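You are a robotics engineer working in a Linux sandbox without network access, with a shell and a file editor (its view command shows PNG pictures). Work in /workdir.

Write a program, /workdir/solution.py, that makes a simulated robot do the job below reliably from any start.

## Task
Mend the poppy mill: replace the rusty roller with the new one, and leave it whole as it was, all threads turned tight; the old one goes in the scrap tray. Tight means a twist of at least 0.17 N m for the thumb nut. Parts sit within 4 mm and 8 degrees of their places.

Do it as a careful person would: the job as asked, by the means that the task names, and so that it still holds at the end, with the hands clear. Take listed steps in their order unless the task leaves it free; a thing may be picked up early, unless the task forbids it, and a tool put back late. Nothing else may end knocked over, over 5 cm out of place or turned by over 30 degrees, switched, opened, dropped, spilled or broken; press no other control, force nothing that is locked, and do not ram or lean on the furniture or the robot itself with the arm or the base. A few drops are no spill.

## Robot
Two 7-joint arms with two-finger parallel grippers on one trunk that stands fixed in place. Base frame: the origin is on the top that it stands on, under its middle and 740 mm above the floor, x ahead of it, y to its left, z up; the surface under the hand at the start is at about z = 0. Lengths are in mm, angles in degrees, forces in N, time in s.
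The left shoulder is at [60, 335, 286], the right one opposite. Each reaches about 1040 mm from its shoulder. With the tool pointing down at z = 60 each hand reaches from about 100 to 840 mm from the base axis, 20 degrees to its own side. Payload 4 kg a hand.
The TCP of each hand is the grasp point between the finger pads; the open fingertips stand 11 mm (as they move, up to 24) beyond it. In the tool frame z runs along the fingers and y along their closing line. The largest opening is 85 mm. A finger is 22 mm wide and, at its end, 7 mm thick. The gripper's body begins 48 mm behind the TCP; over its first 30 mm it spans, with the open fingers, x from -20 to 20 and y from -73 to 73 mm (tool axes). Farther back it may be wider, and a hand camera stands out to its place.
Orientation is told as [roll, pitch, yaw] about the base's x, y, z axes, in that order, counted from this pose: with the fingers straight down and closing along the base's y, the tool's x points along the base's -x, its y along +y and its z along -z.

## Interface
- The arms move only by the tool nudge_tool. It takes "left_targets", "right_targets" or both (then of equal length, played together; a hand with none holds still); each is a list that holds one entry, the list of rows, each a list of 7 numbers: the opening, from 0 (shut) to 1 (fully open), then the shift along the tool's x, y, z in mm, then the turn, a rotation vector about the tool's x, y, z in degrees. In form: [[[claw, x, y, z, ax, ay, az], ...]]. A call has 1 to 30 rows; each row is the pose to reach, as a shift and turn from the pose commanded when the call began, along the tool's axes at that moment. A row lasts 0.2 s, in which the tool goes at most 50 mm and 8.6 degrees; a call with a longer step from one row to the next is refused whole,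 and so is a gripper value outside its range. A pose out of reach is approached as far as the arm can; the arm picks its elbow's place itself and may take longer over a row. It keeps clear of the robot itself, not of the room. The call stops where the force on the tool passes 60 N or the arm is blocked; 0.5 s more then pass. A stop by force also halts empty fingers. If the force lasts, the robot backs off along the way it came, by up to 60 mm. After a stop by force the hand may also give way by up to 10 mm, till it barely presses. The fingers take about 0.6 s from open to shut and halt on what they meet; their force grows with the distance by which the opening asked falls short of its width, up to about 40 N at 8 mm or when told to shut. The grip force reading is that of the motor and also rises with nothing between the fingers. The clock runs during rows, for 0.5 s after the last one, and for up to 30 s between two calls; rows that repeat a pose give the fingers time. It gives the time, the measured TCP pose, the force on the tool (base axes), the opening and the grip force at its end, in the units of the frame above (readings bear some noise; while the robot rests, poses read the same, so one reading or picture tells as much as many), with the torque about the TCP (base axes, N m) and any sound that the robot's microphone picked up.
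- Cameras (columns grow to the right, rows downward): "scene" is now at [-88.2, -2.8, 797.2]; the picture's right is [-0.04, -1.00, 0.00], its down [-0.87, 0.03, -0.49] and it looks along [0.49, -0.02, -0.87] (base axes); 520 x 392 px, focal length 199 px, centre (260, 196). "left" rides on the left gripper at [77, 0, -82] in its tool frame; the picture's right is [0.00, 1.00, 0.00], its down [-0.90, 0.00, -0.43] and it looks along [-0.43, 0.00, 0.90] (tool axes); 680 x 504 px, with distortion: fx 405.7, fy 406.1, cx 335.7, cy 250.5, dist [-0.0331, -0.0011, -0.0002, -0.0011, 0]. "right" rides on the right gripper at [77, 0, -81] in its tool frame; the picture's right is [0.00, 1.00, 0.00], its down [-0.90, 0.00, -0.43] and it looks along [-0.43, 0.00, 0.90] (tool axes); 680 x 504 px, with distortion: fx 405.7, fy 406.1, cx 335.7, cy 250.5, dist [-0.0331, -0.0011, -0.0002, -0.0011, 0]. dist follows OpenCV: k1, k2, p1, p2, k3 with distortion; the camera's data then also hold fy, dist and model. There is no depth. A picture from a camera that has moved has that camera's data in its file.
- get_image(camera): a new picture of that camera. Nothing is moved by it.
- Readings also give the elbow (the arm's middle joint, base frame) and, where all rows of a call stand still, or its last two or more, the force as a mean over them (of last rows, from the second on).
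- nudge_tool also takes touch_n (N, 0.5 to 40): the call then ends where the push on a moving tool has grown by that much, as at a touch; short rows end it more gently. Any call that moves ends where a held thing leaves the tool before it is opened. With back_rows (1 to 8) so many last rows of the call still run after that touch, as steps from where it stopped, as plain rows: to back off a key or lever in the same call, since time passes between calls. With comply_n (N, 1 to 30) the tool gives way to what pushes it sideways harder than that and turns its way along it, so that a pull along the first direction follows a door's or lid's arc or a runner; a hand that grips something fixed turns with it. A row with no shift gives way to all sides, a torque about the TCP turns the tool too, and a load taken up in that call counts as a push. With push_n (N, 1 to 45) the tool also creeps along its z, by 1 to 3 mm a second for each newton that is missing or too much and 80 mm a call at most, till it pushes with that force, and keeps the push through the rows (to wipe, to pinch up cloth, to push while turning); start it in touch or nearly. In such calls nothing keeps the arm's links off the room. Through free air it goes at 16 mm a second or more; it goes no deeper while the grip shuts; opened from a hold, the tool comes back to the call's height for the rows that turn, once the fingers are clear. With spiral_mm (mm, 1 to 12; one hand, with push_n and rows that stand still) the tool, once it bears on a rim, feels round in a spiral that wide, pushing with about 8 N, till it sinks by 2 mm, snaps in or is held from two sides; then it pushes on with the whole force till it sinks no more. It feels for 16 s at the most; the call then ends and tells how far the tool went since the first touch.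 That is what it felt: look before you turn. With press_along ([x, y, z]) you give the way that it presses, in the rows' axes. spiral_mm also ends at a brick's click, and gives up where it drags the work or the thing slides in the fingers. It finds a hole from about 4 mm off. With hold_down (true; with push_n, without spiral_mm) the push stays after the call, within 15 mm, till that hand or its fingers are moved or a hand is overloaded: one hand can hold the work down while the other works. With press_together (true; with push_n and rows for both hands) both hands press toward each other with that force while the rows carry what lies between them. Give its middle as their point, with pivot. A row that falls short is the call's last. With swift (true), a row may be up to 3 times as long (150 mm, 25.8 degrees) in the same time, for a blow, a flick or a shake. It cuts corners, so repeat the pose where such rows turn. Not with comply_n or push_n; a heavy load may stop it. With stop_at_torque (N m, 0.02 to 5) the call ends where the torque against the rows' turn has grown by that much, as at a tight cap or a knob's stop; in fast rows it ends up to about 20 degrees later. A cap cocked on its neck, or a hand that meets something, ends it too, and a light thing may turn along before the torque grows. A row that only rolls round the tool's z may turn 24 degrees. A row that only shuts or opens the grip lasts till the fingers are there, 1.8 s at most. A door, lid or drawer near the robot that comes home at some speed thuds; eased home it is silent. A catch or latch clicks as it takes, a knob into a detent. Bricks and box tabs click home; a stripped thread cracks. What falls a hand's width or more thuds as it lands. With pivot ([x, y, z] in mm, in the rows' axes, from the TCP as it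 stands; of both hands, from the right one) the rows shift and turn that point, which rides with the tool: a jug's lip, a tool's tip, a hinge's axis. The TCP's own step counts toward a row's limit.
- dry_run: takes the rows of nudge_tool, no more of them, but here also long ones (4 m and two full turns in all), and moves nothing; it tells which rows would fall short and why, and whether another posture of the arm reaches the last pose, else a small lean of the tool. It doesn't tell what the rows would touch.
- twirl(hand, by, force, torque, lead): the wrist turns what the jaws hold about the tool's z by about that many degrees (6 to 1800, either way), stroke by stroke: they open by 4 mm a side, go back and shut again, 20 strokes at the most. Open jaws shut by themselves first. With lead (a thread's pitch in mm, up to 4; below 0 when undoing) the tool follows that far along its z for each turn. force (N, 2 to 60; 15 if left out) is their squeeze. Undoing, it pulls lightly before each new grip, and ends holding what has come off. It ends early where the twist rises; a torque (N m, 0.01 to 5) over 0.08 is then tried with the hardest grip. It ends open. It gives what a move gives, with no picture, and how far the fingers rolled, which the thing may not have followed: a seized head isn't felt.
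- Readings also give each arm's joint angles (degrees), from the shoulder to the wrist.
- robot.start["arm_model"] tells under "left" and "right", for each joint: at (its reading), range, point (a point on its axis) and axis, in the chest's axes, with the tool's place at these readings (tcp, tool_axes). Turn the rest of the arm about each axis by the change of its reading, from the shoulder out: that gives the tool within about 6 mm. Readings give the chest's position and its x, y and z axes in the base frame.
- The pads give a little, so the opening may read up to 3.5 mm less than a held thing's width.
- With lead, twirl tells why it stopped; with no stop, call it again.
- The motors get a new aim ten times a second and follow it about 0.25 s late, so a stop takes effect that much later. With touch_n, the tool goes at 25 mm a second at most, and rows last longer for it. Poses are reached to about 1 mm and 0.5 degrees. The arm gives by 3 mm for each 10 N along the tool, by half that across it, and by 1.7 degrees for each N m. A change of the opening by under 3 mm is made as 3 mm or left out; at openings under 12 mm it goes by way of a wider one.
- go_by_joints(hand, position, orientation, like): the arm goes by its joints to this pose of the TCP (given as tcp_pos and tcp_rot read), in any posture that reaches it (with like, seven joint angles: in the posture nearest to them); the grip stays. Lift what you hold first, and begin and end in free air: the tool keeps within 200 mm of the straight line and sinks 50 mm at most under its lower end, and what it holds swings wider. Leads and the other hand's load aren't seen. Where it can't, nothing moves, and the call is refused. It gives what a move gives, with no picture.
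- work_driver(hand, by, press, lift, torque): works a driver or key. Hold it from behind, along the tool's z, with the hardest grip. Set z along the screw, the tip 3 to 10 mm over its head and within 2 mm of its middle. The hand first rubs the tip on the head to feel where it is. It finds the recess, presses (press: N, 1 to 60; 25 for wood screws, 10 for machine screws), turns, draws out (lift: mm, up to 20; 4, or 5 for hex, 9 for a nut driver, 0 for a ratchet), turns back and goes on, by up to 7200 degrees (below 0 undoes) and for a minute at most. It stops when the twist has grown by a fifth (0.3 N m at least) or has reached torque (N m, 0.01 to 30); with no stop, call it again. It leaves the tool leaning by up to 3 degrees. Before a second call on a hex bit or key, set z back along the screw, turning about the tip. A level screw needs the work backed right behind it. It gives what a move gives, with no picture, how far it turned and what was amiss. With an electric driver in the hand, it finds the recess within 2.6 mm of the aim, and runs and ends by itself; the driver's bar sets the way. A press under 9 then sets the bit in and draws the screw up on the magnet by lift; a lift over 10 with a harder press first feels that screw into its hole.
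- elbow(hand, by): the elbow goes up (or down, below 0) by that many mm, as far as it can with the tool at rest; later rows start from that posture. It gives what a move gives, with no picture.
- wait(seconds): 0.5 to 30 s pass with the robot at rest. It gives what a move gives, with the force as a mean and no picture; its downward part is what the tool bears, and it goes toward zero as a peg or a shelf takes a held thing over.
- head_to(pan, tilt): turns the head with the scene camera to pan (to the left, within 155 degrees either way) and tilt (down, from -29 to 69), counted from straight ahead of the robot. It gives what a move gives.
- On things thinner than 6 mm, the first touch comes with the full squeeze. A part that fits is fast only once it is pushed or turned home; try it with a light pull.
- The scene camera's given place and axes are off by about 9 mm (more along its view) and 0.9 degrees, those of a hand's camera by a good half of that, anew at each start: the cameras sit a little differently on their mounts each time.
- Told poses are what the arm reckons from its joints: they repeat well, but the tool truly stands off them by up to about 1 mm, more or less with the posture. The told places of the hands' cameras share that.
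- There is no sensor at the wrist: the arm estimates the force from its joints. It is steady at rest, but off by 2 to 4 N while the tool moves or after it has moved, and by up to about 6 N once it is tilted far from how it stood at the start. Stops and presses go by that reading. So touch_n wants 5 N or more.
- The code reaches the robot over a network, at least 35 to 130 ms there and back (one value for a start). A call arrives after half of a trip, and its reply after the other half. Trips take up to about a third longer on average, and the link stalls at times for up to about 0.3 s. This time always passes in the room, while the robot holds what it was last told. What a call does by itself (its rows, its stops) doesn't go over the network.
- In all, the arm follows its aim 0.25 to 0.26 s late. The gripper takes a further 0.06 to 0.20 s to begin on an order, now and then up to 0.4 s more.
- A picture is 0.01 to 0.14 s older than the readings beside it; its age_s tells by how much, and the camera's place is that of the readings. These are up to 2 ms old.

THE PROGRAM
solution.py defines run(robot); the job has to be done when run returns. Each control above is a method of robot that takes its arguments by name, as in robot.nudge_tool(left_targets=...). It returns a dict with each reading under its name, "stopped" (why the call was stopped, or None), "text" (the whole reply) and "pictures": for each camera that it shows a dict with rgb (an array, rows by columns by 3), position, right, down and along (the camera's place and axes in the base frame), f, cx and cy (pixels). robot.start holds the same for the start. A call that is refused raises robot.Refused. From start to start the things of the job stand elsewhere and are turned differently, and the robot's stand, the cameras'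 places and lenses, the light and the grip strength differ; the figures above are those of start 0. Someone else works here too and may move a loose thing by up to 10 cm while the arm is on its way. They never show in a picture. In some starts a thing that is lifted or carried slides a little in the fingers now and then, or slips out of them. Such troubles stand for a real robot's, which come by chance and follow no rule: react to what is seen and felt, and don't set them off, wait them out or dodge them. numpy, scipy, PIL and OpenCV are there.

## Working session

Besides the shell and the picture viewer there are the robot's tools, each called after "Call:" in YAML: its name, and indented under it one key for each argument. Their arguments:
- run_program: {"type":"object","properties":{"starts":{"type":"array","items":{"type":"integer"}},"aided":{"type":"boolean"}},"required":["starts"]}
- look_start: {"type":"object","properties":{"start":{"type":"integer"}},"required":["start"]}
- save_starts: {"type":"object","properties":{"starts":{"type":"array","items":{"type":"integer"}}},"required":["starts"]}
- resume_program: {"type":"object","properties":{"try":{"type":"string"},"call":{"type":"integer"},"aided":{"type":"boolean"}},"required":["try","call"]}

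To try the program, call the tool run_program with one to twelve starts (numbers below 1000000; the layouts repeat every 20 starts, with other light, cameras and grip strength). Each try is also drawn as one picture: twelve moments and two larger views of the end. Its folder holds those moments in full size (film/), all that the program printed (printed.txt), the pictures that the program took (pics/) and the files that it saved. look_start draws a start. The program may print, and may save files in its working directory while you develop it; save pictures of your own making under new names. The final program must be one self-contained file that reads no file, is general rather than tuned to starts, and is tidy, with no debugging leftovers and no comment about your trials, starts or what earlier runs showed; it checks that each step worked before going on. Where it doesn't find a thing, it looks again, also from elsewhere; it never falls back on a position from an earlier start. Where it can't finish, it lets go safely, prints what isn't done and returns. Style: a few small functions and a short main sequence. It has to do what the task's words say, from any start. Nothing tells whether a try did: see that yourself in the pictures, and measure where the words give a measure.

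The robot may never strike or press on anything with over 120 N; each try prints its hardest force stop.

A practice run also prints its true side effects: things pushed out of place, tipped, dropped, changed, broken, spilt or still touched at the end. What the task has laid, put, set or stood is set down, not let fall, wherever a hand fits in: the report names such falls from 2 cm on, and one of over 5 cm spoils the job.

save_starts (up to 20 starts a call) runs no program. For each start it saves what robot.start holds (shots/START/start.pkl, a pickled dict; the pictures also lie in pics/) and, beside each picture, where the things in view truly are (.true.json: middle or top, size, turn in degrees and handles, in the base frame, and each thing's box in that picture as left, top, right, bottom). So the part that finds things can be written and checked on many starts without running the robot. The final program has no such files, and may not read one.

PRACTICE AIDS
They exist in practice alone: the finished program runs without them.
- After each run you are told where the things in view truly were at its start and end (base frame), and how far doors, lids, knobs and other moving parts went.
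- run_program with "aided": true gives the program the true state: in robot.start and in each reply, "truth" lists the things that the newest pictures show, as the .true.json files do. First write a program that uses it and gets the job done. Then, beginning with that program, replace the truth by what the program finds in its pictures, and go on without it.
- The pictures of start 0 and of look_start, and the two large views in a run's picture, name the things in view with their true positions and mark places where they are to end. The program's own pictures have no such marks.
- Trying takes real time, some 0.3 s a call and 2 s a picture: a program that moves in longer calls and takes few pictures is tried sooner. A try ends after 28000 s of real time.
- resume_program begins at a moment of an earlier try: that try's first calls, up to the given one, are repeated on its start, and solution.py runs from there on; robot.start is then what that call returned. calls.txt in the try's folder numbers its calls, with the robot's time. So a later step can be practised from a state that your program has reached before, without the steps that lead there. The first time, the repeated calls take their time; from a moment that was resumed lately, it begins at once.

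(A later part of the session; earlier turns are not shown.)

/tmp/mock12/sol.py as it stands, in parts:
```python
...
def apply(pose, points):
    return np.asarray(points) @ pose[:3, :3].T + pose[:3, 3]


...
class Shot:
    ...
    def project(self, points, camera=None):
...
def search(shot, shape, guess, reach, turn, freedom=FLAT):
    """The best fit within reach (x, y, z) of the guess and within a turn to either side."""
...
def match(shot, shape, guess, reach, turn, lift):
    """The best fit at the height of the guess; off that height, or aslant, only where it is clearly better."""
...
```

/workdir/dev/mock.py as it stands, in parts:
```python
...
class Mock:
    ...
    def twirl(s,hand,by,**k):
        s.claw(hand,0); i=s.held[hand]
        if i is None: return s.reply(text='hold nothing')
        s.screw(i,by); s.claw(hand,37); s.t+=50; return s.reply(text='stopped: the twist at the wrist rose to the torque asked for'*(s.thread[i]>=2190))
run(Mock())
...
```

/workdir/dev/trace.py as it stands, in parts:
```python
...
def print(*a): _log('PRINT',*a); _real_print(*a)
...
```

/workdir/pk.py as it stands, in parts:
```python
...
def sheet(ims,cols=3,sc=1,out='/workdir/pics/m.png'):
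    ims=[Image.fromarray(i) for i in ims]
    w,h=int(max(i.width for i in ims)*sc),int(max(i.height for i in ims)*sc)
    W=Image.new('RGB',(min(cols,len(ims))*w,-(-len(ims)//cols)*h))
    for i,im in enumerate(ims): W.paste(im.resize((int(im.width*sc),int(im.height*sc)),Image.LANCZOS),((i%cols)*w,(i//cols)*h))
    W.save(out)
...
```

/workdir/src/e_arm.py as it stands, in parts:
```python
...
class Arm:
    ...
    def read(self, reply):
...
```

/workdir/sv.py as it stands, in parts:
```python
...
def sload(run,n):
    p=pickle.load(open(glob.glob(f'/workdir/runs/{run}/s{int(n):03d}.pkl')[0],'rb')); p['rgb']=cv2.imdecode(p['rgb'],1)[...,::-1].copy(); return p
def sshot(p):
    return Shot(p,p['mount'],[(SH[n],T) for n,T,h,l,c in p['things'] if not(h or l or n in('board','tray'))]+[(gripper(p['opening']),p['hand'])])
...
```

Call:
run_program:
  starts: [208,209,211,213,215,216,217,219,220,223,232,238]
  aided: true

```text
start 208: the program ran to its end; ended at 935 s after 459 calls; force stops 0; side effects: none; picture: runs/011_start208/film.png
truly, at the start (base frame, mm): poppy mill stand middle [346.0, -15.0, 66.0], turned -106.0 degrees; crank roller middle [357.0, -41.0, 64.0], turned -106.0 degrees; roller middle [382.0, 283.0, 31.0], turned 73.0 degrees; bearing bridge middle [346.0, -15.0, 94.0], turned -106.0 degrees; poppy hopper middle [346.0, -15.0, 141.0], turned -106.0 degrees; thumb nut middle [357.0, 25.0, 114.0], turned -106.0 degrees; thumb nut middle [335.0, -54.0, 114.0], turned -106.0 degrees; rusty roller middle [329.0, -10.0, 76.0], turned -106.0 degrees; scrap tray top [314.0, -261.0, 18.0], turned -92.0 degrees; scrap tray middle [314.0, -261.0, 25.0], turned -92.0 degrees; poppy mill leaflet middle [624.0, -54.0,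 133.0], turned -89.0 degrees; poppy mill board middle [325.0, 4.0, 17.0], turned -92.0 degrees
truly, at the end (base frame, mm): poppy mill stand middle [346.0, -15.0, 66.0], turned -105.0 degrees; crank roller middle [357.0, -42.0, 64.0], turned -105.0 degrees; roller middle [328.0, -11.0, 76.0], turned 75.0 degrees; bearing bridge middle [346.0, -15.0, 94.0], turned -106.0 degrees; poppy hopper middle [346.0, -15.0, 140.0], turned -106.0 degrees; thumb nut middle [357.0, 24.0, 114.0], turned -87.0 degrees; thumb nut middle [335.0, -55.0, 114.0], turned -90.0 degrees; rusty roller middle [309.0, -260.0, 35.0], turned -93.0 degrees; scrap tray top [314.0, -261.0, 18.0], turned -92.0 degrees; scrap tray middle [314.0, -261.0, 25.0], turned -92.0 degrees
The rusty roller: the fingers met something on the way down
The thumb nut: it has slid in the fingers
The mill is mended, and the rusty roller is in the scrap tray.

start 209: the program ran to its end; ended at 1181 s after 543 calls; force stops 0; side effects: none; picture: runs/011_start209/film.png
truly, at the start (base frame, mm): poppy mill stand middle [343.0, -100.0, 66.0], turned -110.0 degrees; crank roller middle [351.0, -127.0, 64.0], turned -110.0 degrees; roller middle [313.0, 212.0, 31.0], turned -100.0 degrees; bearing bridge middle [343.0, -100.0, 94.0], turned -110.0 degrees; poppy hopper middle [343.0, -100.0, 141.0], turned -110.0 degrees; thumb nut middle [357.0, -62.0, 114.0], turned -110.0 degrees; rusty roller middle [326.0, -94.0, 76.0], turned -110.0 degrees; scrap tray top [360.0, -315.0, 18.0], turned -90.0 degrees; poppy mill leaflet middle [635.0, -50.0, 133.0], turned -90.0 degrees; scrap tray middle [360.0, -315.0, 25.0], turned -90.0 degrees; poppy mill board middle [360.0, -50.0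, 17.0], turned -90.0 degrees
truly, at the end (base frame, mm): poppy mill stand middle [342.0, -103.0, 66.0], turned -110.0 degrees; crank roller middle [351.0, -130.0, 64.0], turned -110.0 degrees; roller middle [325.0, -97.0, 76.0], turned -110.0 degrees; bearing bridge middle [343.0, -102.0, 94.0], turned -110.0 degrees; poppy hopper middle [343.0, -103.0, 140.0], turned -110.0 degrees; thumb nut middle [356.0, -64.0, 114.0], turned -94.0 degrees; thumb nut middle [328.0, -141.0, 114.0], turned -62.0 degrees; rusty roller middle [355.0, -315.0, 35.0], turned -90.0 degrees; scrap tray top [360.0, -315.0, 18.0], turned -90.0 degrees; scrap tray middle [360.0, -315.0, 25.0], turned -90.0 degrees
The new roller: the new roller is not where it was
The thumb nut: the thumb nut is not where it was
The mill is mended, and the rusty roller is in the scrap tray.

start 211: the program ran to its end; ended at 1286 s after 522 calls; force stops 0; side effects: none; picture: runs/011_start211/film.png
truly, at the start (base frame, mm): poppy mill stand middle [302.0, -93.0, 66.0], turned -50.0 degrees; crank roller middle [330.0, -99.0, 64.0], turned -50.0 degrees; roller middle [331.0, 310.0, 31.0], turned -3.0 degrees; bearing bridge middle [302.0, -93.0, 94.0], turned -50.0 degrees; poppy hopper middle [302.0, -93.0, 141.0], turned -50.0 degrees; thumb nut middle [276.0, -62.0, 114.0], turned -50.0 degrees; thumb nut middle [328.0, -125.0, 114.0], turned -50.0 degrees; rusty roller middle [289.0, -105.0, 76.0], turned -50.0 degrees; scrap tray top [301.0, -283.0, 18.0], turned -90.0 degrees; poppy mill leaflet middle [586.0, -65.0, 133.0], turned -91.0 degrees; poppy mill board middle [300.0, -18.0, 17.0], turned -90.0 degrees; scrap tray middle [301.0, -283.0, 25.0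], turned -90.0 degrees
truly, at the end (base frame, mm): poppy mill stand middle [303.0, -97.0, 66.0], turned -52.0 degrees; crank roller middle [330.0, -104.0, 64.0], turned -52.0 degrees; roller middle [288.0, -108.0, 76.0], turned 128.0 degrees; bearing bridge middle [302.0, -96.0, 94.0], turned -52.0 degrees; poppy hopper middle [302.0, -97.0, 140.0], turned -52.0 degrees; thumb nut middle [277.0, -65.0, 114.0], turned -73.0 degrees; thumb nut middle [328.0, -129.0, 114.0], turned -69.0 degrees; rusty roller middle [297.0, -284.0, 35.0], turned -90.0 degrees; scrap tray top [301.0, -283.0, 18.0], turned -90.0 degrees; scrap tray middle [301.0, -283.0, 25.0], turned -90.0 degrees
The thumb nut: the thumb nut is not where it was
The mill is mended, and the rusty roller is in the scrap tray.

start 213: the program ran to its end; ended at 891 s after 429 calls; force stops 0; side effects: none; picture: runs/011_start213/film.png
truly, at the start (base frame, mm): poppy mill stand middle [252.0, 135.0, 66.0], turned -65.0 degrees; crank roller middle [278.0, 122.0, 64.0], turned -65.0 degrees; roller middle [386.0, 360.0, 31.0], turned -113.0 degrees; bearing bridge middle [252.0, 135.0, 94.0], turned -65.0 degrees; poppy hopper middle [252.0, 135.0, 141.0], turned -65.0 degrees; thumb nut middle [269.0, 97.0, 114.0], turned -65.0 degrees; rusty roller middle [236.0, 127.0, 76.0], turned -65.0 degrees; scrap tray top [315.0, -128.0, 18.0], turned -91.0 degrees; poppy mill board middle [321.0, 137.0, 17.0], turned -91.0 degrees; scrap tray middle [315.0, -128.0, 25.0], turned -91.0 degrees; poppy mill leaflet middle [623.0, 92.0, 133.0], turned -87.0 degrees
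truly, at the end (base frame, mm): poppy mill stand middle [252.0, 134.0, 66.0], turned -65.0 degrees; crank roller middle [277.0, 121.0, 64.0], turned -65.0 degrees; roller middle [235.0, 127.0, 76.0], turned 115.0 degrees; bearing bridge middle [251.0, 134.0, 94.0], turned -66.0 degrees; poppy hopper middle [251.0, 135.0, 140.0], turned -66.0 degrees; thumb nut middle [235.0, 171.0, 114.0], turned -18.0 degrees; rusty roller middle [321.0, -129.0, 35.0], turned -91.0 degrees; scrap tray top [315.0, -128.0, 18.0], turned -91.0 degrees
The mill is mended, and the rusty roller is in the scrap tray.

start 215: the program ran to its end; ended at 274 s after 131 calls; force stops 0; side effects: none; picture: runs/011_start215/film.png
truly, at the start (base frame, mm): poppy mill stand middle [267.0, 42.0, 66.0], turned -107.0 degrees; crank roller middle [277.0, 16.0, 64.0], turned -107.0 degrees; roller middle [371.0, 332.0, 31.0], turned -72.0 degrees; bearing bridge middle [267.0, 42.0, 94.0], turned -107.0 degrees; poppy hopper middle [267.0, 42.0, 141.0], turned -107.0 degrees; thumb nut middle [279.0, 81.0, 114.0], turned -107.0 degrees; thumb nut middle [255.0, 3.0, 114.0], turned -107.0 degrees; rusty roller middle [250.0, 48.0, 76.0], turned -107.0 degrees; scrap tray top [310.0, -215.0, 18.0], turned -90.0 degrees; scrap tray middle [310.0, -215.0, 25.0], turned -90.0 degrees; poppy mill leaflet middle [585.0, 50.0, 133.0], turned -90.0 degrees; poppy mill board middle [310.0, 50.0, 17.0], turned -90.0 degrees
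truly, at the end (base frame, mm): poppy mill stand middle [268.0, 41.0, 66.0], turned -106.0 degrees; crank roller middle [278.0, 14.0, 64.0], turned -106.0 degrees; roller middle [369.0, 331.0, 31.0], turned -72.0 degrees; bearing bridge middle [268.0, 41.0, 94.0], turned -106.0 degrees; poppy hopper middle [421.0, -198.0, 58.0], turned -90.0 degrees; thumb nut middle [279.0, 80.0, 114.0], turned -106.0 degrees; thumb nut middle [189.0, 29.0, 27.0], turned 74.0 degrees; rusty roller middle [251.0, 46.0, 76.0], turned -106.0 degrees; scrap tray top [310.0, -215.0, 18.0], turned -90.0 degrees
The thumb nut: it did not come up with the hand
The thumb nut: it found no way there; nothing moved
The thumb nut: it found no way there; nothing moved
The thumb nut: it found no way there; nothing moved
The thumb nut: it found no way there; nothing moved
The thumb nut: it found no way there; nothing moved
Stopped: too many mishaps with the thumb nut. Not done: park the thumb nut, park the thumb nut, park the bridge, scrap the rusty roller, install the new roller, install the bridge, install the thumb nut, install the thumb nut, install the hopper.

start 216: the program ran to its end; ended at 626 s after 347 calls; force stops 0; side effects: none; picture: runs/011_start216/film.png
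truly, at the start (base frame, mm): poppy mill stand middle [266.0, -103.0, 66.0], turned -109.0 degrees; crank roller middle [276.0, -131.0, 64.0], turned -109.0 degrees; roller middle [370.0, 189.0, 31.0], turned -103.0 degrees; bearing bridge middle [266.0, -103.0, 94.0], turned -109.0 degrees; poppy hopper middle [266.0, -103.0, 141.0], turned -109.0 degrees; rusty roller middle [249.0, -98.0, 76.0], turned -109.0 degrees; scrap tray top [330.0, -326.0, 18.0], turned -88.0 degrees; poppy mill leaflet middle [634.0, -57.0, 133.0], turned -89.0 degrees; scrap tray middle [330.0, -326.0, 25.0], turned -88.0 degrees; poppy mill board middle [321.0, -61.0, 17.0], turned -88.0 degrees
truly, at the end (base frame, mm): poppy mill stand middle [267.0, -104.0, 66.0], turned -109.0 degrees; crank roller middle [276.0, -131.0, 64.0], turned -109.0 degrees; roller middle [250.0, -99.0, 76.0], turned -109.0 degrees; bearing bridge middle [266.0, -103.0, 94.0], turned -109.0 degrees; poppy hopper middle [441.0, -295.0, 58.0], turned -88.0 degrees; thumb nut middle [394.0, -89.0, 23.0], turned -93.0 degrees; thumb nut middle [397.0, -166.0, 23.0], turned -103.0 degrees; rusty roller middle [337.0, -326.0, 35.0], turned -88.0 degrees; scrap tray top [330.0, -326.0, 18.0], turned -88.0 degrees; scrap tray middle [330.0, -326.0, 25.0], turned -88.0 degrees
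The thumb nut: it has slid in the fingers
The thumb nut: it has slid in the fingers
The thumb nut: it slipped out of the fingers
The thumb nut: the fingers met something on the way down
The thumb nut: the thumb nut is not where it was
The thumb nut: the fingers met something on the way down
Stopped: too many mishaps with the thumb nut. Not done: install the thumb nut, install the thumb nut, install the hopper.

start 217: the program ran to its end; ended at 1635 s after 730 calls; force stops 0; side effects: mill nut1 is still touched; picture: runs/011_start217/film.png
truly, at the start (base frame, mm): poppy mill stand middle [329.0, -165.0, 66.0], turned -59.0 degrees; crank roller middle [356.0, -175.0, 64.0], turned -59.0 degrees; roller middle [421.0, 155.0, 31.0], turned -77.0 degrees; bearing bridge middle [329.0, -165.0, 94.0], turned -59.0 degrees; poppy hopper middle [329.0, -165.0, 141.0], turned -59.0 degrees; thumb nut middle [308.0, -130.0, 114.0], turned -59.0 degrees; rusty roller middle [314.0, -174.0, 76.0], turned -59.0 degrees; scrap tray top [343.0, -356.0, 18.0], turned -90.0 degrees; scrap tray middle [343.0, -356.0, 25.0], turned -90.0 degrees; poppy mill leaflet middle [635.0, -100.0, 133.0], turned -90.0 degrees; poppy mill board middle [341.0, -91.0, 17.0], turned -90.0 degrees
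truly, at the end (base frame, mm): poppy mill stand middle [328.0, -174.0, 66.0], turned -64.0 degrees; crank roller middle [353.0, -187.0, 64.0], turned -64.0 degrees; roller middle [311.0, -182.0, 76.0], turned 116.0 degrees; bearing bridge middle [328.0, -173.0, 94.0], turned -64.0 degrees; poppy hopper middle [454.0, -338.0, 58.0], turned -90.0 degrees; thumb nut middle [310.0, -137.0, 114.0], turned -71.0 degrees; thumb nut middle [346.0, -211.0, 115.0], turned -148.0 degrees; rusty roller middle [338.0, -356.0, 35.0], turned -90.0 degrees; scrap tray top [343.0, -356.0, 18.0], turned -90.0 degrees; poppy mill board middle [341.0, -91.0, 17.0], turned -90.0 degrees; scrap tray middle [343.0, -356.0, 25.0], turned -90.0 degrees; poppy mill leaflet middle [635.0, -100.0, 133.0], turned -90.0 degrees
The thumb nut: it slipped out of the fingers
The thumb nut: it does not sit in its place
The thumb nut: it does not sit in its place
The thumb nut: it does not sit in its place
The thumb nut: it does not sit in its place
56, in carry
    pick(bench, arm, part)
    ~~~~^^^^^^^^^^^^^^^^^^
  File "solution.py", line 950, in g
    r=fn(bench,arm,*a)
  File "solution.py", line 766, in pick
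    unscrew(arm, part)
    ~~~~~~~^^^^^^^^^^^
  File "solution.py", line 713, in unscrew
    arm.move(raised(arm.pose, 4))
    ~~~~~~~~^^^^^^^^^^^^^^^^^^^^^
  File "solution.py", line 458, in move
    stopped = self.play([way * min(1, k / count) for k in range(1, count + 2)], **options)
  File "solution.py", line 445, in play
    stopped = self.read(self.robot.nudge_tool(**{self.name + "_targets": [rows]}, **options))["stopped"]
                        ~~~~~~~~~~~~~~~~~~~~~^^^^^^^^^^^^^^^^^^^^^^^^^^^^^^^^^^^^^^^^^^^^^^^
  File "solution.py", line 912, in call
    if _time.time()-_T0>_LIMIT: raise SystemExit('real time budget')
                                ^^^^^^^^^^^^^^^^^^^^^^^^^^^^^^^^^^^^
SystemExit: real time budget

start 219: the program ran to its end; ended at 874 s after 407 calls; force stops 0; side effects: none; picture: runs/011_start219/film.png
truly, at the start (base frame, mm): poppy mill stand middle [398.0, 48.0, 66.0], turned -54.0 degrees; crank roller middle [426.0, 40.0, 64.0], turned -54.0 degrees; roller middle [382.0, 233.0, 31.0], turned 79.0 degrees; bearing bridge middle [398.0, 48.0, 94.0], turned -54.0 degrees; poppy hopper middle [398.0, 48.0, 141.0], turned -54.0 degrees; thumb nut middle [374.0, 82.0, 114.0], turned -54.0 degrees; thumb nut middle [422.0, 15.0, 114.0], turned -54.0 degrees; rusty roller middle [384.0, 38.0, 76.0], turned -54.0 degrees; scrap tray top [349.0, -261.0, 18.0], turned -88.0 degrees; scrap tray middle [349.0, -261.0, 25.0], turned -88.0 degrees; poppy mill leaflet middle [635.0, -3.0, 133.0], turned -89.0 degrees; poppy mill board middle [339.0, 4.0, 17.0], turned -88.0 degrees
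truly, at the end (base frame, mm): poppy mill stand middle [398.0, 48.0, 66.0], turned -54.0 degrees; crank roller middle [426.0, 40.0, 64.0], turned -54.0 degrees; roller middle [385.0, 38.0, 76.0], turned -54.0 degrees; bearing bridge middle [398.0, 49.0, 94.0], turned -55.0 degrees; poppy hopper middle [459.0, -240.0, 58.0], turned -88.0 degrees; thumb nut middle [305.0, 61.0, 26.0], turned 50.0 degrees; thumb nut middle [374.0, 82.0, 114.0], turned -75.0 degrees; rusty roller middle [344.0, -261.0, 35.0], turned -88.0 degrees; scrap tray top [349.0, -261.0, 18.0], turned -88.0 degrees; poppy mill leaflet middle [653.0, -2.0, 133.0], turned -92.0 degrees; poppy mill board middle [339.0, 4.0, 17.0], turned -88.0 degrees
The thumb nut: it did not come up with the hand
The thumb nut: the thumb nut is not where it was
The thumb nut: the thumb nut is not where it was
The thumb nut: the thumb nut is not where it was
The thumb nut: the right arm fell short
The thumb nut: the right arm fell short
The thumb nut: the right arm fell short
Stopped: too many mishaps with the thumb nut. Not done: install the thumb nut, install the hopper.
The right arm could not withdraw: the right arm fell short

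start 220: the program ran to its end; ended at 1098 s after 540 calls; force stops 0; side effects: none; picture: runs/011_start220/film.png
truly, at the start (base frame, mm): poppy mill stand middle [306.0, 30.0, 66.0], turned -111.0 degrees; crank roller middle [315.0, 3.0, 64.0], turned -111.0 degrees; roller middle [374.0, 235.0, 31.0], turned -101.0 degrees; bearing bridge middle [306.0, 30.0, 94.0], turned -111.0 degrees; poppy hopper middle [306.0, 30.0, 141.0], turned -111.0 degrees; thumb nut middle [321.0, 69.0, 114.0], turned -111.0 degrees; thumb nut middle [292.0, -8.0, 114.0], turned -111.0 degrees; rusty roller middle [290.0, 37.0, 76.0], turned -111.0 degrees; scrap tray top [303.0, -277.0, 18.0], turned -90.0 degrees; scrap tray middle [303.0, -277.0, 25.0], turned -90.0 degrees; poppy mill leaflet middle [585.0, -50.0, 133.0], turned -90.0 degrees; poppy mill board middle [301.0, -12.0, 17.0], turned -90.0 degrees
truly, at the end (base frame, mm): poppy mill stand middle [306.0, 29.0, 66.0], turned -111.0 degrees; crank roller middle [314.0, 2.0, 64.0], turned -111.0 degrees; roller middle [290.0, 35.0, 76.0], turned -111.0 degrees; bearing bridge middle [306.0, 30.0, 94.0], turned -112.0 degrees; poppy hopper middle [305.0, 30.0, 140.0], turned -112.0 degrees; thumb nut middle [291.0, -9.0, 114.0], turned -101.0 degrees; rusty roller middle [307.0, -277.0, 35.0], turned -89.0 degrees; scrap tray top [303.0, -277.0, 18.0], turned -90.0 degrees; scrap tray middle [303.0, -277.0, 25.0], turned -90.0 degrees
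The thumb nut: it has slid in the fingers
The thumb nut: it has slid in the fingers
The thumb nut: it has slid in the fingers
The thumb nut: it has slid in the fingers
The thumb nut: it has slid in the fingers
The mill is mended, and the rusty roller is in the scrap tray.

start 223: the program ran to its end; ended at 1200 s after 528 calls; force stops 0; side effects: none; picture: runs/011_start223/film.png
truly, at the start (base frame, mm): poppy mill stand middle [335.0, -67.0, 66.0], turned -69.0 degrees; crank roller middle [360.0, -81.0, 64.0], turned -69.0 degrees; roller middle [394.0, 252.0, 31.0], turned -107.0 degrees; bearing bridge middle [335.0, -67.0, 94.0], turned -69.0 degrees; poppy hopper middle [335.0, -67.0, 141.0], turned -69.0 degrees; thumb nut middle [321.0, -28.0, 114.0], turned -69.0 degrees; thumb nut middle [350.0, -105.0, 114.0], turned -69.0 degrees; rusty roller middle [319.0, -73.0, 76.0], turned -69.0 degrees; scrap tray top [330.0, -279.0, 18.0], turned -91.0 degrees; scrap tray middle [330.0, -279.0, 25.0], turned -91.0 degrees; poppy mill board middle [334.0, -14.0, 17.0], turned -91.0 degrees; poppy mill leaflet middle [635.0, 0.0, 133.0], turned -90.0 degrees
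truly, at the end (base frame, mm): poppy mill stand middle [334.0, -69.0, 66.0], turned -70.0 degrees; crank roller middle [359.0, -84.0, 64.0], turned -70.0 degrees; roller middle [317.0, -75.0, 76.0], turned 110.0 degrees; bearing bridge middle [335.0, -69.0, 94.0], turned -70.0 degrees; poppy hopper middle [334.0, -69.0, 140.0], turned -69.0 degrees; thumb nut middle [320.0, -31.0, 114.0], turned -70.0 degrees; thumb nut middle [349.0, -107.0, 114.0], turned -54.0 degrees; rusty roller middle [324.0, -279.0, 35.0], turned -91.0 degrees; scrap tray top [329.0, -279.0, 18.0], turned -91.0 degrees; scrap tray middle [329.0, -279.0, 25.0], turned -91.0 degrees
The thumb nut: the thumb nut is not where it was
The mill is mended, and the rusty roller is in the scrap tray.

start 232: the program ran to its end; ended at 902 s after 415 calls; force stops 0; side effects: none; picture: runs/011_start232/film.png
truly, at the start (base frame, mm): poppy mill stand middle [275.0, -22.0, 66.0], turned -44.0 degrees; crank roller middle [303.0, -25.0, 64.0], turned -44.0 degrees; roller middle [350.0, 319.0, 31.0], turned 110.0 degrees; bearing bridge middle [275.0, -22.0, 94.0], turned -44.0 degrees; poppy hopper middle [275.0, -22.0, 141.0], turned -44.0 degrees; thumb nut middle [245.0, 6.0, 114.0], turned -44.0 degrees; thumb nut middle [304.0, -51.0, 114.0], turned -44.0 degrees; rusty roller middle [263.0, -35.0, 76.0], turned -44.0 degrees; scrap tray top [310.0, -215.0, 18.0], turned -90.0 degrees; scrap tray middle [310.0, -215.0, 25.0], turned -90.0 degrees; poppy mill board middle [310.0, 50.0, 17.0], turned -90.0 degrees; poppy mill leaflet middle [585.0, 50.0, 133.0], turned -90.0 degrees
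truly, at the end (base frame, mm): poppy mill stand middle [275.0, -23.0, 66.0], turned -44.0 degrees; crank roller middle [304.0, -26.0, 64.0], turned -44.0 degrees; roller middle [263.0, -36.0, 76.0], turned -44.0 degrees; bearing bridge middle [276.0, -23.0, 94.0], turned -44.0 degrees; poppy hopper middle [276.0, -24.0, 140.0], turned -44.0 degrees; thumb nut middle [246.0, 6.0, 114.0], turned -27.0 degrees; rusty roller middle [305.0, -216.0, 35.0], turned -90.0 degrees; scrap tray top [310.0, -215.0, 18.0], turned -90.0 degrees
The mill is mended, and the rusty roller is in the scrap tray.

start 238: the program ran to its end; ended at 964 s after 468 calls; force stops 0; side effects: none; picture: runs/011_start238/film.png
truly, at the start (base frame, mm): poppy mill stand middle [338.0, -148.0, 66.0], turned -63.0 degrees; crank roller middle [364.0, -160.0, 64.0], turned -63.0 degrees; roller middle [322.0, 220.0, 31.0], turned -180.0 degrees; bearing bridge middle [338.0, -148.0, 94.0], turned -63.0 degrees; poppy hopper middle [338.0, -148.0, 141.0], turned -63.0 degrees; thumb nut middle [319.0, -111.0, 114.0], turned -63.0 degrees; thumb nut middle [357.0, -184.0, 114.0], turned -63.0 degrees; rusty roller middle [322.0, -156.0, 76.0], turned -63.0 degrees; scrap tray top [287.0, -339.0, 18.0], turned -90.0 degrees; scrap tray middle [287.0, -339.0, 25.0], turned -90.0 degrees; poppy mill leaflet middle [577.0, -102.0, 133.0], turned -90.0 degrees; poppy mill board middle [288.0, -74.0, 17.0], turned -90.0 degrees
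truly, at the end (base frame, mm): poppy mill stand middle [338.0, -149.0, 66.0], turned -63.0 degrees; crank roller middle [364.0, -161.0, 64.0], turned -63.0 degrees; roller middle [322.0, -158.0, 76.0], turned 117.0 degrees; bearing bridge middle [339.0, -149.0, 94.0], turned -63.0 degrees; poppy hopper middle [398.0, -342.0, 58.0], turned 90.0 degrees; thumb nut middle [320.0, -113.0, 114.0], turned -76.0 degrees; thumb nut middle [357.0, -186.0, 114.0], turned -67.0 degrees; rusty roller middle [278.0, -339.0, 35.0], turned -90.0 degrees; scrap tray top [287.0, -339.0, 18.0], turned -90.0 degrees; scrap tray middle [287.0, -339.0, 25.0], turned -90.0 degrees
The hopper: the hopper is not where it was
The hopper: the hopper is not where it was
The hopper: something is in the way
The hopper: it found no way there; nothing moved
The hopper: it found no way there; nothing moved
The hopper: it found no way there; nothing moved
Stopped: too many mishaps with the hopper. Not done: install the hopper.
```

```bash
cd /workdir; cat > lv.py <<'E'
# compact log: python3 lv.py 011/215 'regex' before after [nth]
import sys,re
L=open('/workdir/runs/%s/log.txt'%sys.argv[1].replace('/','_start')).read().split('\n')
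hits=[i for i,l in enumerate(L) if re.search(sys.argv[2],l)]; b,a=int(sys.argv[3]),int(sys.argv[4])
def c(l):
    m=re.match(r'(#\d+) t(\d+) (\w) (.*?) > (.*?) \| (.*?) o (\S+) F (.*?) J ((?:-?\d+ ?){7})(.*)',l)
    if not m: return re.sub(r' cpu.*','',l).replace('-0.0','0').replace('.0 ',' ').replace('thumb ','')[:170]
    n,t,h,w,p,r,o,F,J,x=m.groups()
    k=re.match(r'n\d+\[(.*)\](\w*)',w)
    if k: v=[float(q) for q in k[1].split()]; w='c%.1f z%.0f%s%s'%(v[0],v[3],' r%.0f'%v[6] if abs(v[6])>3 else '',k[2])
    r=[float(q) for q in r.split()]; r='%.0f'%r[2] if max(abs(r[0]),abs(r[1]))<1.5 else '%.0f,%.0f,%.0f'%tuple(r)
    x=re.sub(r'stopped in row \d+ \(\w+ hand\): ','',x); x=re.sub('the force on the tool changed.*','TOUCH',x).replace('the twist at the wrist rose to the torque asked for','TORQUE').replace('fingers rolled','rolled')
    return f'{n} {h} {w} > {p} y{r} o{o} F {F.replace("-0","0")} '+('J '+J if 'go_by' in w or '-J' in sys.argv else '')+x[:130]
for k in ([int(sys.argv[5])] if len(sys.argv)>5 and sys.argv[5][0]!='-' else range(len(hits)) if '-a' in sys.argv else [0]):
    i=hits[k]; print('\n'.join(map(c,L[max(0,i-b):i+a+1])))
E
python3 lv.py 011/215 'did not come' 9 12; echo; python3 lv.py 011/219 'did not come' 10 12
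```

```text
#99 r c0.4 z0 r230 > 255.6 2.2 145.1 y124 o38.2 F 0 0 1 
#100 r c0.4 z4 > 255.3 2.7 140.9 y124 o38.2 F 1 0 0 
#101 r c0.0 z-1 r-230 > 257.8 1.2 141.8 y-5 o24.5 F 2 -6 1 
#102 r c0.0 z-4 > 257.6 1.2 141.8 y-5 o24.5 F 2 -5 -8 
#103 r c0.4 z0 r230 > 255.2 3.2 145.4 y125 o38.5 F 1 -1 2 
#104 r c0.4 z4 > 255.3 2.4 142.3 y125 o38.5 F 1 1 2 
#105 r c0.0 z-1 r-230 > 257.7 1.8 144.3 y-5 o24.8 F 0 -6 1 
#106 r c0.0 z-4 > 255.9 3.4 146.5 y-5 o24.8 F 2 -1 2 
#107 r c0.0 z-28t > 255.4 3.0 167.4 y-5 o0.0 F 0 -1 0 the held thing left the tool; the commanded pose is now the measured one
PRINT The nut: it did not come up with the hand
#108 r c0.4 z0 > 255.3 3.0 167.7 y-5 o38.2 F 0 0 0 
#109 r c0.4 z-112 > 255.2 2.9 279.4 y-5 o38.2 F 1 -1 0 
#110 r c0.4 z0 r115 > 255.6 3.4 279.8 y-120 o38.2 F 0 0 0 
#111 r go_by > 269.8 28.8 280.1 y-120 o38.2 F 0 -1 1 J 58 16 -2 92 0 71 0
#113 r go_by > 245.4 81.0 279.9 y-114 o38.2 F 0 -1 0 J 73 21 10 86 -4 74 4
#115 r go_by > 412.4 74.4 279.5 y-131 o38.2 F 0 -1 1 J 58 33 17 68 -9 81 7
#117 r go_by > 313.4 -174.9 280.0 y-148 o38.2 F 2 0 1 J 16 1 -15 111 0 68 1
#119 r go_by > 419.3 -218.8 280.1 y-162 o38.2 F 0 -1 2 J 16 11 -0 99 -0 70 1
#121 r go_by > 204.0 216.1 280.3 y-105 o38.2 F 1 0 1 J 84 37 18 60 -10 85 7
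#123 r go_by > 316.0 174.4 280.1 y-116 o38.2 F 0 -1 0 J 73 38 22 59 -13 85 9
   FIND nut s27 0.26/0.41*/0.42 0.48/0.60*/0.58 0.31*/0.29/0.28 0.38*/0.43/0.40 0.00*/0.00/0.00 0.38*/0.46/0.47 0.32/0.44*/0.50 0.46*/0.44/0.46 0.32/0.32/0.47* 0.41*/0.45
== pick nut rt557

#158 r c0.0 z-4 > 375.3 80.9 141.2 y-12 o24.9 F 0 1 -11 
#159 r c0.4 z0 r230 > 375.2 81.4 144.7 y118 o37.5 F 0 -1 -2 
#160 r c0.4 z4 > 374.8 80.5 141.2 y118 o37.5 F 0 1 0 
#161 r c0.0 z-1 r-230 > 374.9 80.9 141.9 y-12 o24.1 F 0 0 0 
#162 r c0.0 z-4 > 375.0 80.9 141.9 y-12 o24.1 F 1 2 -10 
#163 r c0.4 z0 r230 > 374.7 80.9 146.2 y118 o38.4 F -1 0 0 
#164 r c0.4 z4 > 374.9 81.0 142.0 y118 o38.4 F 0 1 -1 
#165 r c0.0 z-1 r-230 > 375.1 81.2 142.3 y-12 o24.9 F -1 0 -1 
#166 r c0.0 z-4 > 374.6 81.0 145.7 y-12 o24.9 F 2 0 -2 
#167 r c0.0 z-28t > 374.1 81.0 174.5 y-12 o0.0 F 0 0 -1 the held thing left the tool; the commanded pose is now the measured one
PRINT The nut: it did not come up with the hand
#168 r c0.4 z0 > 375.3 80.8 174.3 y-12 o38.1 F 1 2 0 
#169 r c0.4 z-106 > 374.6 81.3 280.4 y-12 o38.1 F 1 0 -2 
#170 r c0.4 z0 r115 > 375.1 82.0 280.7 y-127 o38.1 F 0 -1 -2 
#171 r go_by > 392.7 105.3 279.9 y-127 o38.1 F 0 -1 0 J 67 36 28 64 -16 84 11
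#173 r go_by > 443.9 28.5 279.9 y-137 o38.1 F 0 0 -1 J 54 31 20 70 -10 80 8
#175 r go_by > 277.3 29.9 280.3 y-120 o38.1 F 0 1 0 J 58 17 -1 92 0 72 0
   FIND nut s27 0.61*/0.65/0.70 0.00*/0.00/0.00 0.58*/0.58/0.59 0.00*/0.00/0.00 0.60*/0.60/0.60 0.74/1.00*/0.00 at 345.8 -122.3 15.4 -114.4 0 0 moved 197.3 57.7 -100.1 0 
== pick nut rt873
#177 r go_by > 345.7 -122.8 204.1 y-115 o38.1 F 0 1 1 J 31 13 -6 112 2 54 28
#178 r c0.4 z109 > 345.8 -121.7 95.4 y-114 o38.1 F 0 0 -1 
   CHECK nut s28 0.86*/0.83/0.91 at 345.8 -122.7 15.4 -114.4 0 0 moved 0.4 0.3 0 0 ERR -0.2 -0.3 1.0
#180 r c0.4 z20 > 345.8 -123.4 75.2 y-115 o38.1 F 0 0 0 
```

```bash
cd /workdir; for s in 208 216 220; do echo $s; python3 lv.py 011/$s 'has slid' 1 0 -a | grep CHECK; done; python3 lv.py 011/216 'slipped' 7 12; echo;  python3 lv.py 011/217 'slipped' 6 6
```

```text
208
   CHECK nut s63 0.66/0.64/0.80* at 335.3 -52.5 167.9 -105.6 5.2 0.3 moved -1 -0.2 0.9 0 ERR -1.7 -0.5 0.5
216
   CHECK nut s50 0.64/0.64/0.82* at 279.3 -62.9 167.7 -108.8 5.3 -1.4 moved -1.6 -0.4 1.3 0 ERR -1.3 -0.2 1.2
   CHECK nut s54 0.59/0.59/0.82* at 279.6 -63.9 168.2 -108.7 5.3 -1.2 moved -1.6 0.1 1.7 0 ERR -1.4 0.1 1.7
220
   CHECK nut s59 0.84/0.73/0.95* at 293.5 -8.3 167.4 -110.6 5.9 0.1 moved -0.9 0.2 0.3 0 ERR -0.9 -0.1 -0.1
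   CHECK nut s63 0.64/0.73/0.89* at 293.5 -9.5 165.7 -110.5 5.2 0.2 moved 0.6 0.2 -1.7 0 ERR 0.1 0.2 0.3
   CHECK nut s67 0.79/0.68/0.89* at 293.9 -7.7 167.9 -110.4 6.2 -0.4 moved -1.1 0.5 0.2 0 ERR -0.6 0.5 0.4
   CHECK nut s71 0.80/0.77/0.91* at 293.9 -7.8 168.3 -110.8 5.3 0.3 moved -1.4 0.2 0.5 0 ERR -0.6 0.3 0.9
   CHECK nut s75 0.77/0.73/0.89* at 293.6 -7 168.3 -110.4 5.3 -1.4 moved -1.3 -0.1 0.6 0 ERR -1.3 0.1 0.9
#311 r go_by > 278.7 -64.6 209.4 y-108 o24.0 F 0 -1 -2 J 49 12 -2 113 1 55 20
#312 r c0.0 z13 > 279.1 -65.7 196.0 y-109 o24.0 F 0 -1 -2 
   CHECK nut s54 0.59/0.59/0.82* at 279.6 -63.9 168.2 -108.7 5.3 -1.2 moved -1.6 0.1 1.7 0 ERR -1.4 0.1 1.7
PRINT The nut: it has slid in the fingers
== park nut rt1336
#314 r c0.0 z-13 > 279.1 -64.8 209.4 y-109 o24.0 F 0 -1 -1 
#315 r go_by > 397.6 -94.4 210.9 y-139 o0.0 F 1 0 -1 J 36 20 2 101 -2 60 8 heard: thud stopped (right hand): the held thing left the tool; the commanded pose is now the measured one
PRINT The nut: it slipped out of the fingers
#316 r c0.4 z0 > 396.0 -93.9 210.7 y-138 o38.1 F 1 -1 -2 
#317 r c0.4 z-75 > 395.9 -93.9 285.7 y-138 o38.1 F 1 -1 -2 
#318 r go_by > 422.2 -76.3 285.1 y-144 o38.1 F 0 -2 -1 J 34 20 -1 87 0 74 1
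#319 r c0.4 z5 > 422.0 -77.5 280.3 y-144 o38.1 F 0 -2 -1 
   FIND nut s55 0.00*/0.00/0.00 0.78/0.92*/0.97 at 388 -91.9 -9 -138.8 0 0 moved 4.6 -6.3 -190.5 0 ERR 6.5 -1.3 -23.4
== pick nut rt1351
#321 r go_by > 387.7 -91.5 203.7 y-139 o38.1 F 0 -1 -1 J 34 20 -3 103 1 58 4
#322 r c0.4 z133 > 388.6 -91.8 71.2 y-139 o38.1 F 0 -1 -1 
   CHECK nut s56 0.45/0.69/0.83* at 387.8 -92.8 3.3 -138.8 -1.9 -2 moved 0.8 0.5 12.3 0 ERR 6.8 -1 -11.1
#324 r c0.4 z8 > 389.2 -93.2 63.4 y-2,-2,-138 o38.1 F 1 0 -1 
#325 r c0.4 z30t > 389.2 -92.9 37.6 y-2,-2,-139 o38.1 F -1 0 1 TOUCH
PRINT The nut: the fingers met something on the way down

#108 r c0.0 z-4 > 350.5 -200.5 146.6 y-41 o24.8 F 1 -2 2 
#109 r c0.0 z-28t > 349.9 -201.1 174.1 y-41 o24.8 F 0 -1 0 
== park nut rt514
#110 r c0.0 z-41 > 349.7 -200.4 214.6 y-40 o24.8 F 1 -1 1 
#111 r c0.0 z0 r115 > 349.7 -200.5 214.7 y-155 o24.8 F 1 0 0 
#112 r go_by > 453.5 -98.6 215.5 y-150 o0.0 F 0 0 1 J 35 25 6 92 -3 63 2 heard: thud stopped (right hand): the held thing left the tool; the commanded pose is now the measured one
PRINT The nut: it slipped out of the fingers
#113 r c0.4 z0 > 453.4 -98.6 215.5 y-150 o38.0 F 0 0 1 
#114 r c0.4 z-74 > 453.1 -98.6 290.3 y-150 o38.0 F 2 0 0 
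#115 r go_by > 479.3 -83.5 289.9 y-149 o38.0 F 1 1 1 J 40 26 16 77 -7 78 6
#116 r c0.4 z10 > 479.4 -83.3 280.0 y-149 o38.0 F 1 0 2 
   FIND nut s21 0.29/0.42*/0.47 0.90*/0.98/0.94 at 457.8 -98 14 -150.2 0 0 moved -4.1 0.6 -172 0 ERR -0.2 1.3 -0.4
== pick nut rt536
```

```bash
cd /workdir; cat > t_touch.py <<'E'
import re,glob,sys
for f in sorted(glob.glob('runs/%s_*/log.txt'%sys.argv[1])):
    out=[]; st=''
    for l in open(f):
        if l.startswith('=='):
            w=l.split(); st=w[1]
            if st in('park','scrap','install'): out.append(' '+{'park':'p','scrap':'s','install':'I'}[st]+w[-2][0].upper())
        m=re.search(r'n2\d\[0.0 .*\]t > \S+ \S+ (\S+)',l)
        if m: out.append('%.0f'%float(m[1])+('' if 'stopped' in l else '!')+',')
        m=re.search(r'\]ps > \S+ \S+ (\S+)',l)
        if m: out.append('~%.0f,'%float(m[1]))
    print(f[14:-8],''.join(out).replace(', ',' '))
E
python3 t_touch.py 011; python3 t_touch.py 010 | cut -c1-40 | paste - - -
```

```text
208  pH97 pN44 pN45 pB52 sR67 IR109 IB114 IN142 IN pN50 IN142 IH180,
209  pH97 pN44 pN44 pB47 sR66 IR108 IB115 IN142 IN142 IN142 IH189,~181,
211  pH98 pN45 pN44 pB47 sR66 IR110 IB114 IN142 IN142 IN143 IH181,
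213  pH98 pN44 pN44 pB47 sR68 IR109 IB114 IN142 IN141 IH189,~180,
215  pH104,
216  pH98 pN46 pN44 pB52 sR72 IR109 IB114 IN pN44 IN pN
217  pH97 pN pN44 pN44 pB46 sR72 IR108 IB114 IN142 IN141 IN146,~141 IN142 IN142,
219  pH97 pN45 pN46 pB46 sR67 IR109 IB115 IN149,~144,
220  pH97 pN45 pN44 pB47 sR67 IR109 IB115 IN143 IN pN44 IN pN46 IN pN44 IN pN44 IN pN44 IN142 IH188,~180,
223  pH98 pN44 pN44 pB46 sR70 IR110 IB113 IN142 IN143 IN141 IH181,
232  pH97 pN44 pN45 pB46 sR67 IR109 IB115 IN142 IN142 IH180,
238  pH104 pN44 pN43 pB53 sR66 IR109 IB113 IN142 IN142 IH pH107,107,118,
200  pH98,	201  pH97 pN44 pN44 pB47,	202  pH97 pN44 pN pN pN pN pN39 pB47,
203  pH97 pN pN43 pN44 pB47,	204  pH97 pN44 pN pN44 pB46,	205  pH97 pN44 pN46! pB47,
206  pH97 pN44 pN44 pB46,	207  pH98 pN45 pN pN pN pN pN pN47,	210  pH98 pN44 pN46 pB46,
212  pH102 pN40 pN pN57,55 pN53,54 pN55,	214  pH97 pN44! pN44 pB46,	218  pH98 pN45 pN44 pB46,
```

```bash
cd /workdir; python3 sv.py -n 011/215:21 011/215:22 011/219:25 011/219:27; python3 lv.py 011/217 'does not sit' 14 0 0;  for s in 209 211 223 232; do echo $s; grep -E "twirl|PRINT The thumb" runs/011_start$s/log.txt | sed 's/|.*J//; s/ t[0-9]* r//; s/fingers rolled//; s/stopped: the twist at the wrist rose to the//' | cut -c1-130; done
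```

```text
#397 r c0.4 z-1 > 350.2 -202.2 139.1 y-40 o38.4 F 0 0 1 
#398 r c0.3 z1 r230 > 350.0 -201.9 137.5 y90 o24.4 F 0 1 2 
#399 r c0.4 z0 r-229 > 349.1 -201.9 137.9 y-40 o37.6 F 0 0 1 
#400 r c0.4 z-0 > 351.1 -202.0 137.9 y-40 o37.6 F 0 -1 0 
#401 r c0.3 z1 r230 > 350.0 -200.8 137.6 y89 o23.9 F -3 -2 2 
#402 r c0.4 z0 r-230 > 351.5 -201.7 136.6 y-40 o37.6 F 1 0 1 
#403 r c0.4 z-1 > 349.8 -201.7 137.4 y-40 o37.6 F 1 0 1 
#404 r c0.3 z1 r230 > 349.8 -201.7 136.9 y90 o24.8 F 0 -1 4 
#405 r c0.4 z0 r-195 > 349.8 -201.9 136.1 y-75 o38.0 F 0 0 1 
#406 r c0.4 z-0 > 349.5 -201.7 136.1 y-75 o38.0 F 0 0 1 
#407 r twirl > 350.2 -201.9 135.3 y116 o37.2 F 0 -1 1 rolled: 399.0 strokes: 4 stopped: TORQUE
#408 r c0.4 z-50 > 350.2 -202.0 185.5 y116 o37.2 F 1 -1 0 
   CHECK mill s67 0.67* at 328.5 -165.8 14 -59.2 0 0 moved -0.6 -0.2 0 -0.4 ERR 0.4 0.3 -0.3
   CHECK nut s68 0.80/0.95*/0.95 at 346.5 -194.7 93.7 -149.3 0 0 moved -0.8 -7.3 -12.3 0 ERR 7.1 0.4 -11.8
PRINT The nut: it does not sit in its place
209
#356 twirl > 356.4 -62.7 134.4  73 29 44 111 -26 49 -130 : 458.0 strokes: 6  torque asked for
#412 twirl > 327.3 -139.3 135.0  61 19 33 124 -16 41 -58 : 374.0 strokes: 4  torque asked for
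PRINT The thumb nut: the thumb nut is not where it was
#511 twirl > 328.1 -141.3 135.4  62 20 35 123 -17 42 -66 : 374.0 strokes: 4  torque asked for
211
#330 twirl > 276.1 -62.2 136.2  78 21 35 121 -17 43 -95 : 720.0 strokes: 7
#333 twirl > 276.2 -62.1 137.1  98 31 66 121 -36 52 -131 : 662.0 strokes: 6  torque asked for
#391 twirl > 327.7 -126.4 135.3  65 21 36 122 -18 43 -71 : 399.0 strokes: 5  torque asked for
PRINT The thumb nut: the thumb nut is not where it was
#494 twirl > 328.0 -129.2 135.6  50 18 16 122 -8 41 28 : 560.0 strokes: 9  torque asked for
223
#339 twirl > 319.6 -28.8 134.8  53 25 5 110 -3 45 15 : 599.0 strokes: 8  torque asked for
#397 twirl > 348.9 -105.6 135.2  60 23 29 117 -15 44 -42 : 374.0 strokes: 4  torque asked for
PRINT The thumb nut: the thumb nut is not where it was
#501 twirl > 348.7 -107.1 134.3  50 22 16 117 -9 43 -10 : 374.0 strokes: 5  torque asked for
232
#331 twirl > 245.1 7.1 135.2  61 23 -0 113 1 44 42 : 525.0 strokes: 7  torque asked for
#388 twirl > 304.0 -50.6 133.6  81 26 44 116 -25 47 -94 : 426.0 strokes: 5  torque asked for
```

View /workdir/pics/m.png

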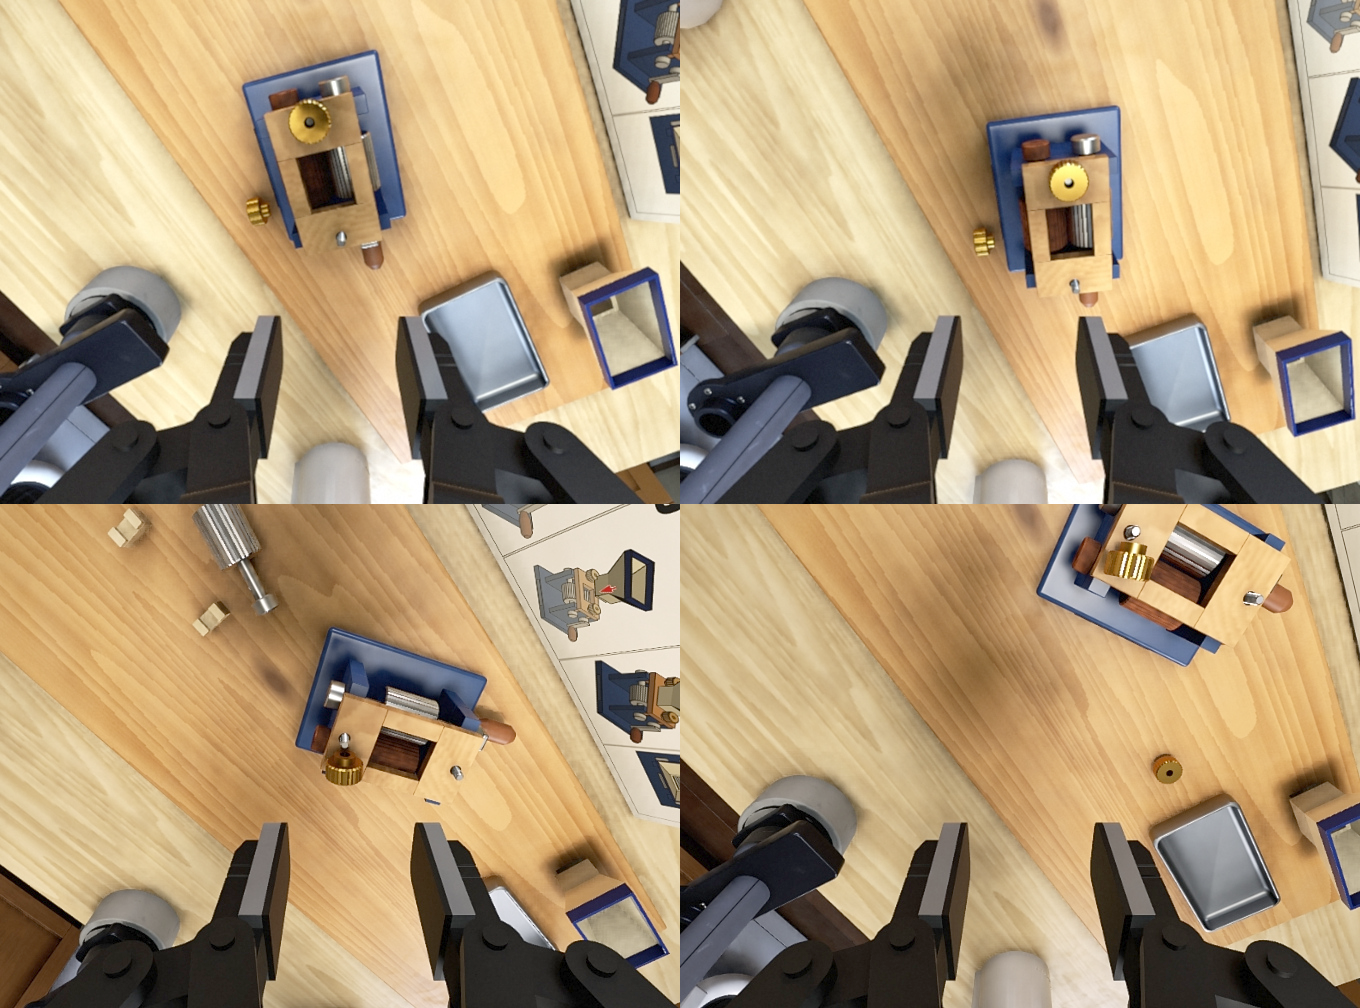

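```bash
cd /workdir; cat > svlib.py <<'E'
exec(open('/workdir/sv.py').read().split("if __name__")[0])
import re
def checks(runglob,name,kind='CHECK'):
    for f in sorted(glob.glob(f'/workdir/runs/{runglob}/log.txt')):
        st=''
        for l in open(f):
            if l.startswith('=='): st=l.split()[1]
            m=re.search(kind+' '+name+r' s(\d+)',l)
            if m: yield f.split('/')[-2],int(m[1]),st,l
E
python3 - <<'E'
exec(open('/workdir/svlib.py').read())
ims=[]
for run,n,(x,y,r) in [('011_start219',27,(448,58,40)),('011_start219',25,(345,265,35)),('011_start215',22,(303,242,25)),('011_start217',68,(338,222,50)),('011_start220',59,(338,345,55)),('011_start220',58,(338,345,55)),('011_start220',57,(338,222,50)),('011_start216',50,(338,345,55))]:
    p=sload(run,n); s=sshot(p); T=[T for nm,T,h,l,c in p['things'] if h][0]
    if r>45: x,y=s.project(apply(T,(0,0,12))).astype(int)
    ims.append(cv2.resize(gam(p['rgb'],.8)[y-r:y+r,x-r:x+r],(340,340),interpolation=cv2.INTER_CUBIC))
    if n in(27,22): print([(t['centre'],t['yaw'],{k:v for k,v in t.items() if k not in('centre','yaw','name','box')}) for t in p['truth'] if t['name']=='thumb nut'],s.eye)
sheet(ims,4)
E
```

```text
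[([366.0, 70.0, 119.0], 141.0, {'size': [25.0, 25.0, 17.0], 'tilt': 90, 'foot_top_z': [101.0, 136.0]}), ([346.0, -123.0, 23.0], -43.0, {'size': [25.0, 25.0, 17.0], 'tilt': 0, 'foot_top_z': [14.0, 31.0]})] [313.25 100.77 358.32]
[([279.0, 80.0, 114.0], -106.0, {'size': [25.0, 25.0, 17.0], 'tilt': 0, 'foot_top_z': [106.0, 123.0]}), ([189.0, 29.0, 27.0], 74.0, {'size': [25.0, 25.0, 17.0], 'tilt': 90, 'foot_top_z': [9.0, 44.0]})] [278.87 158.73 365.97]
```

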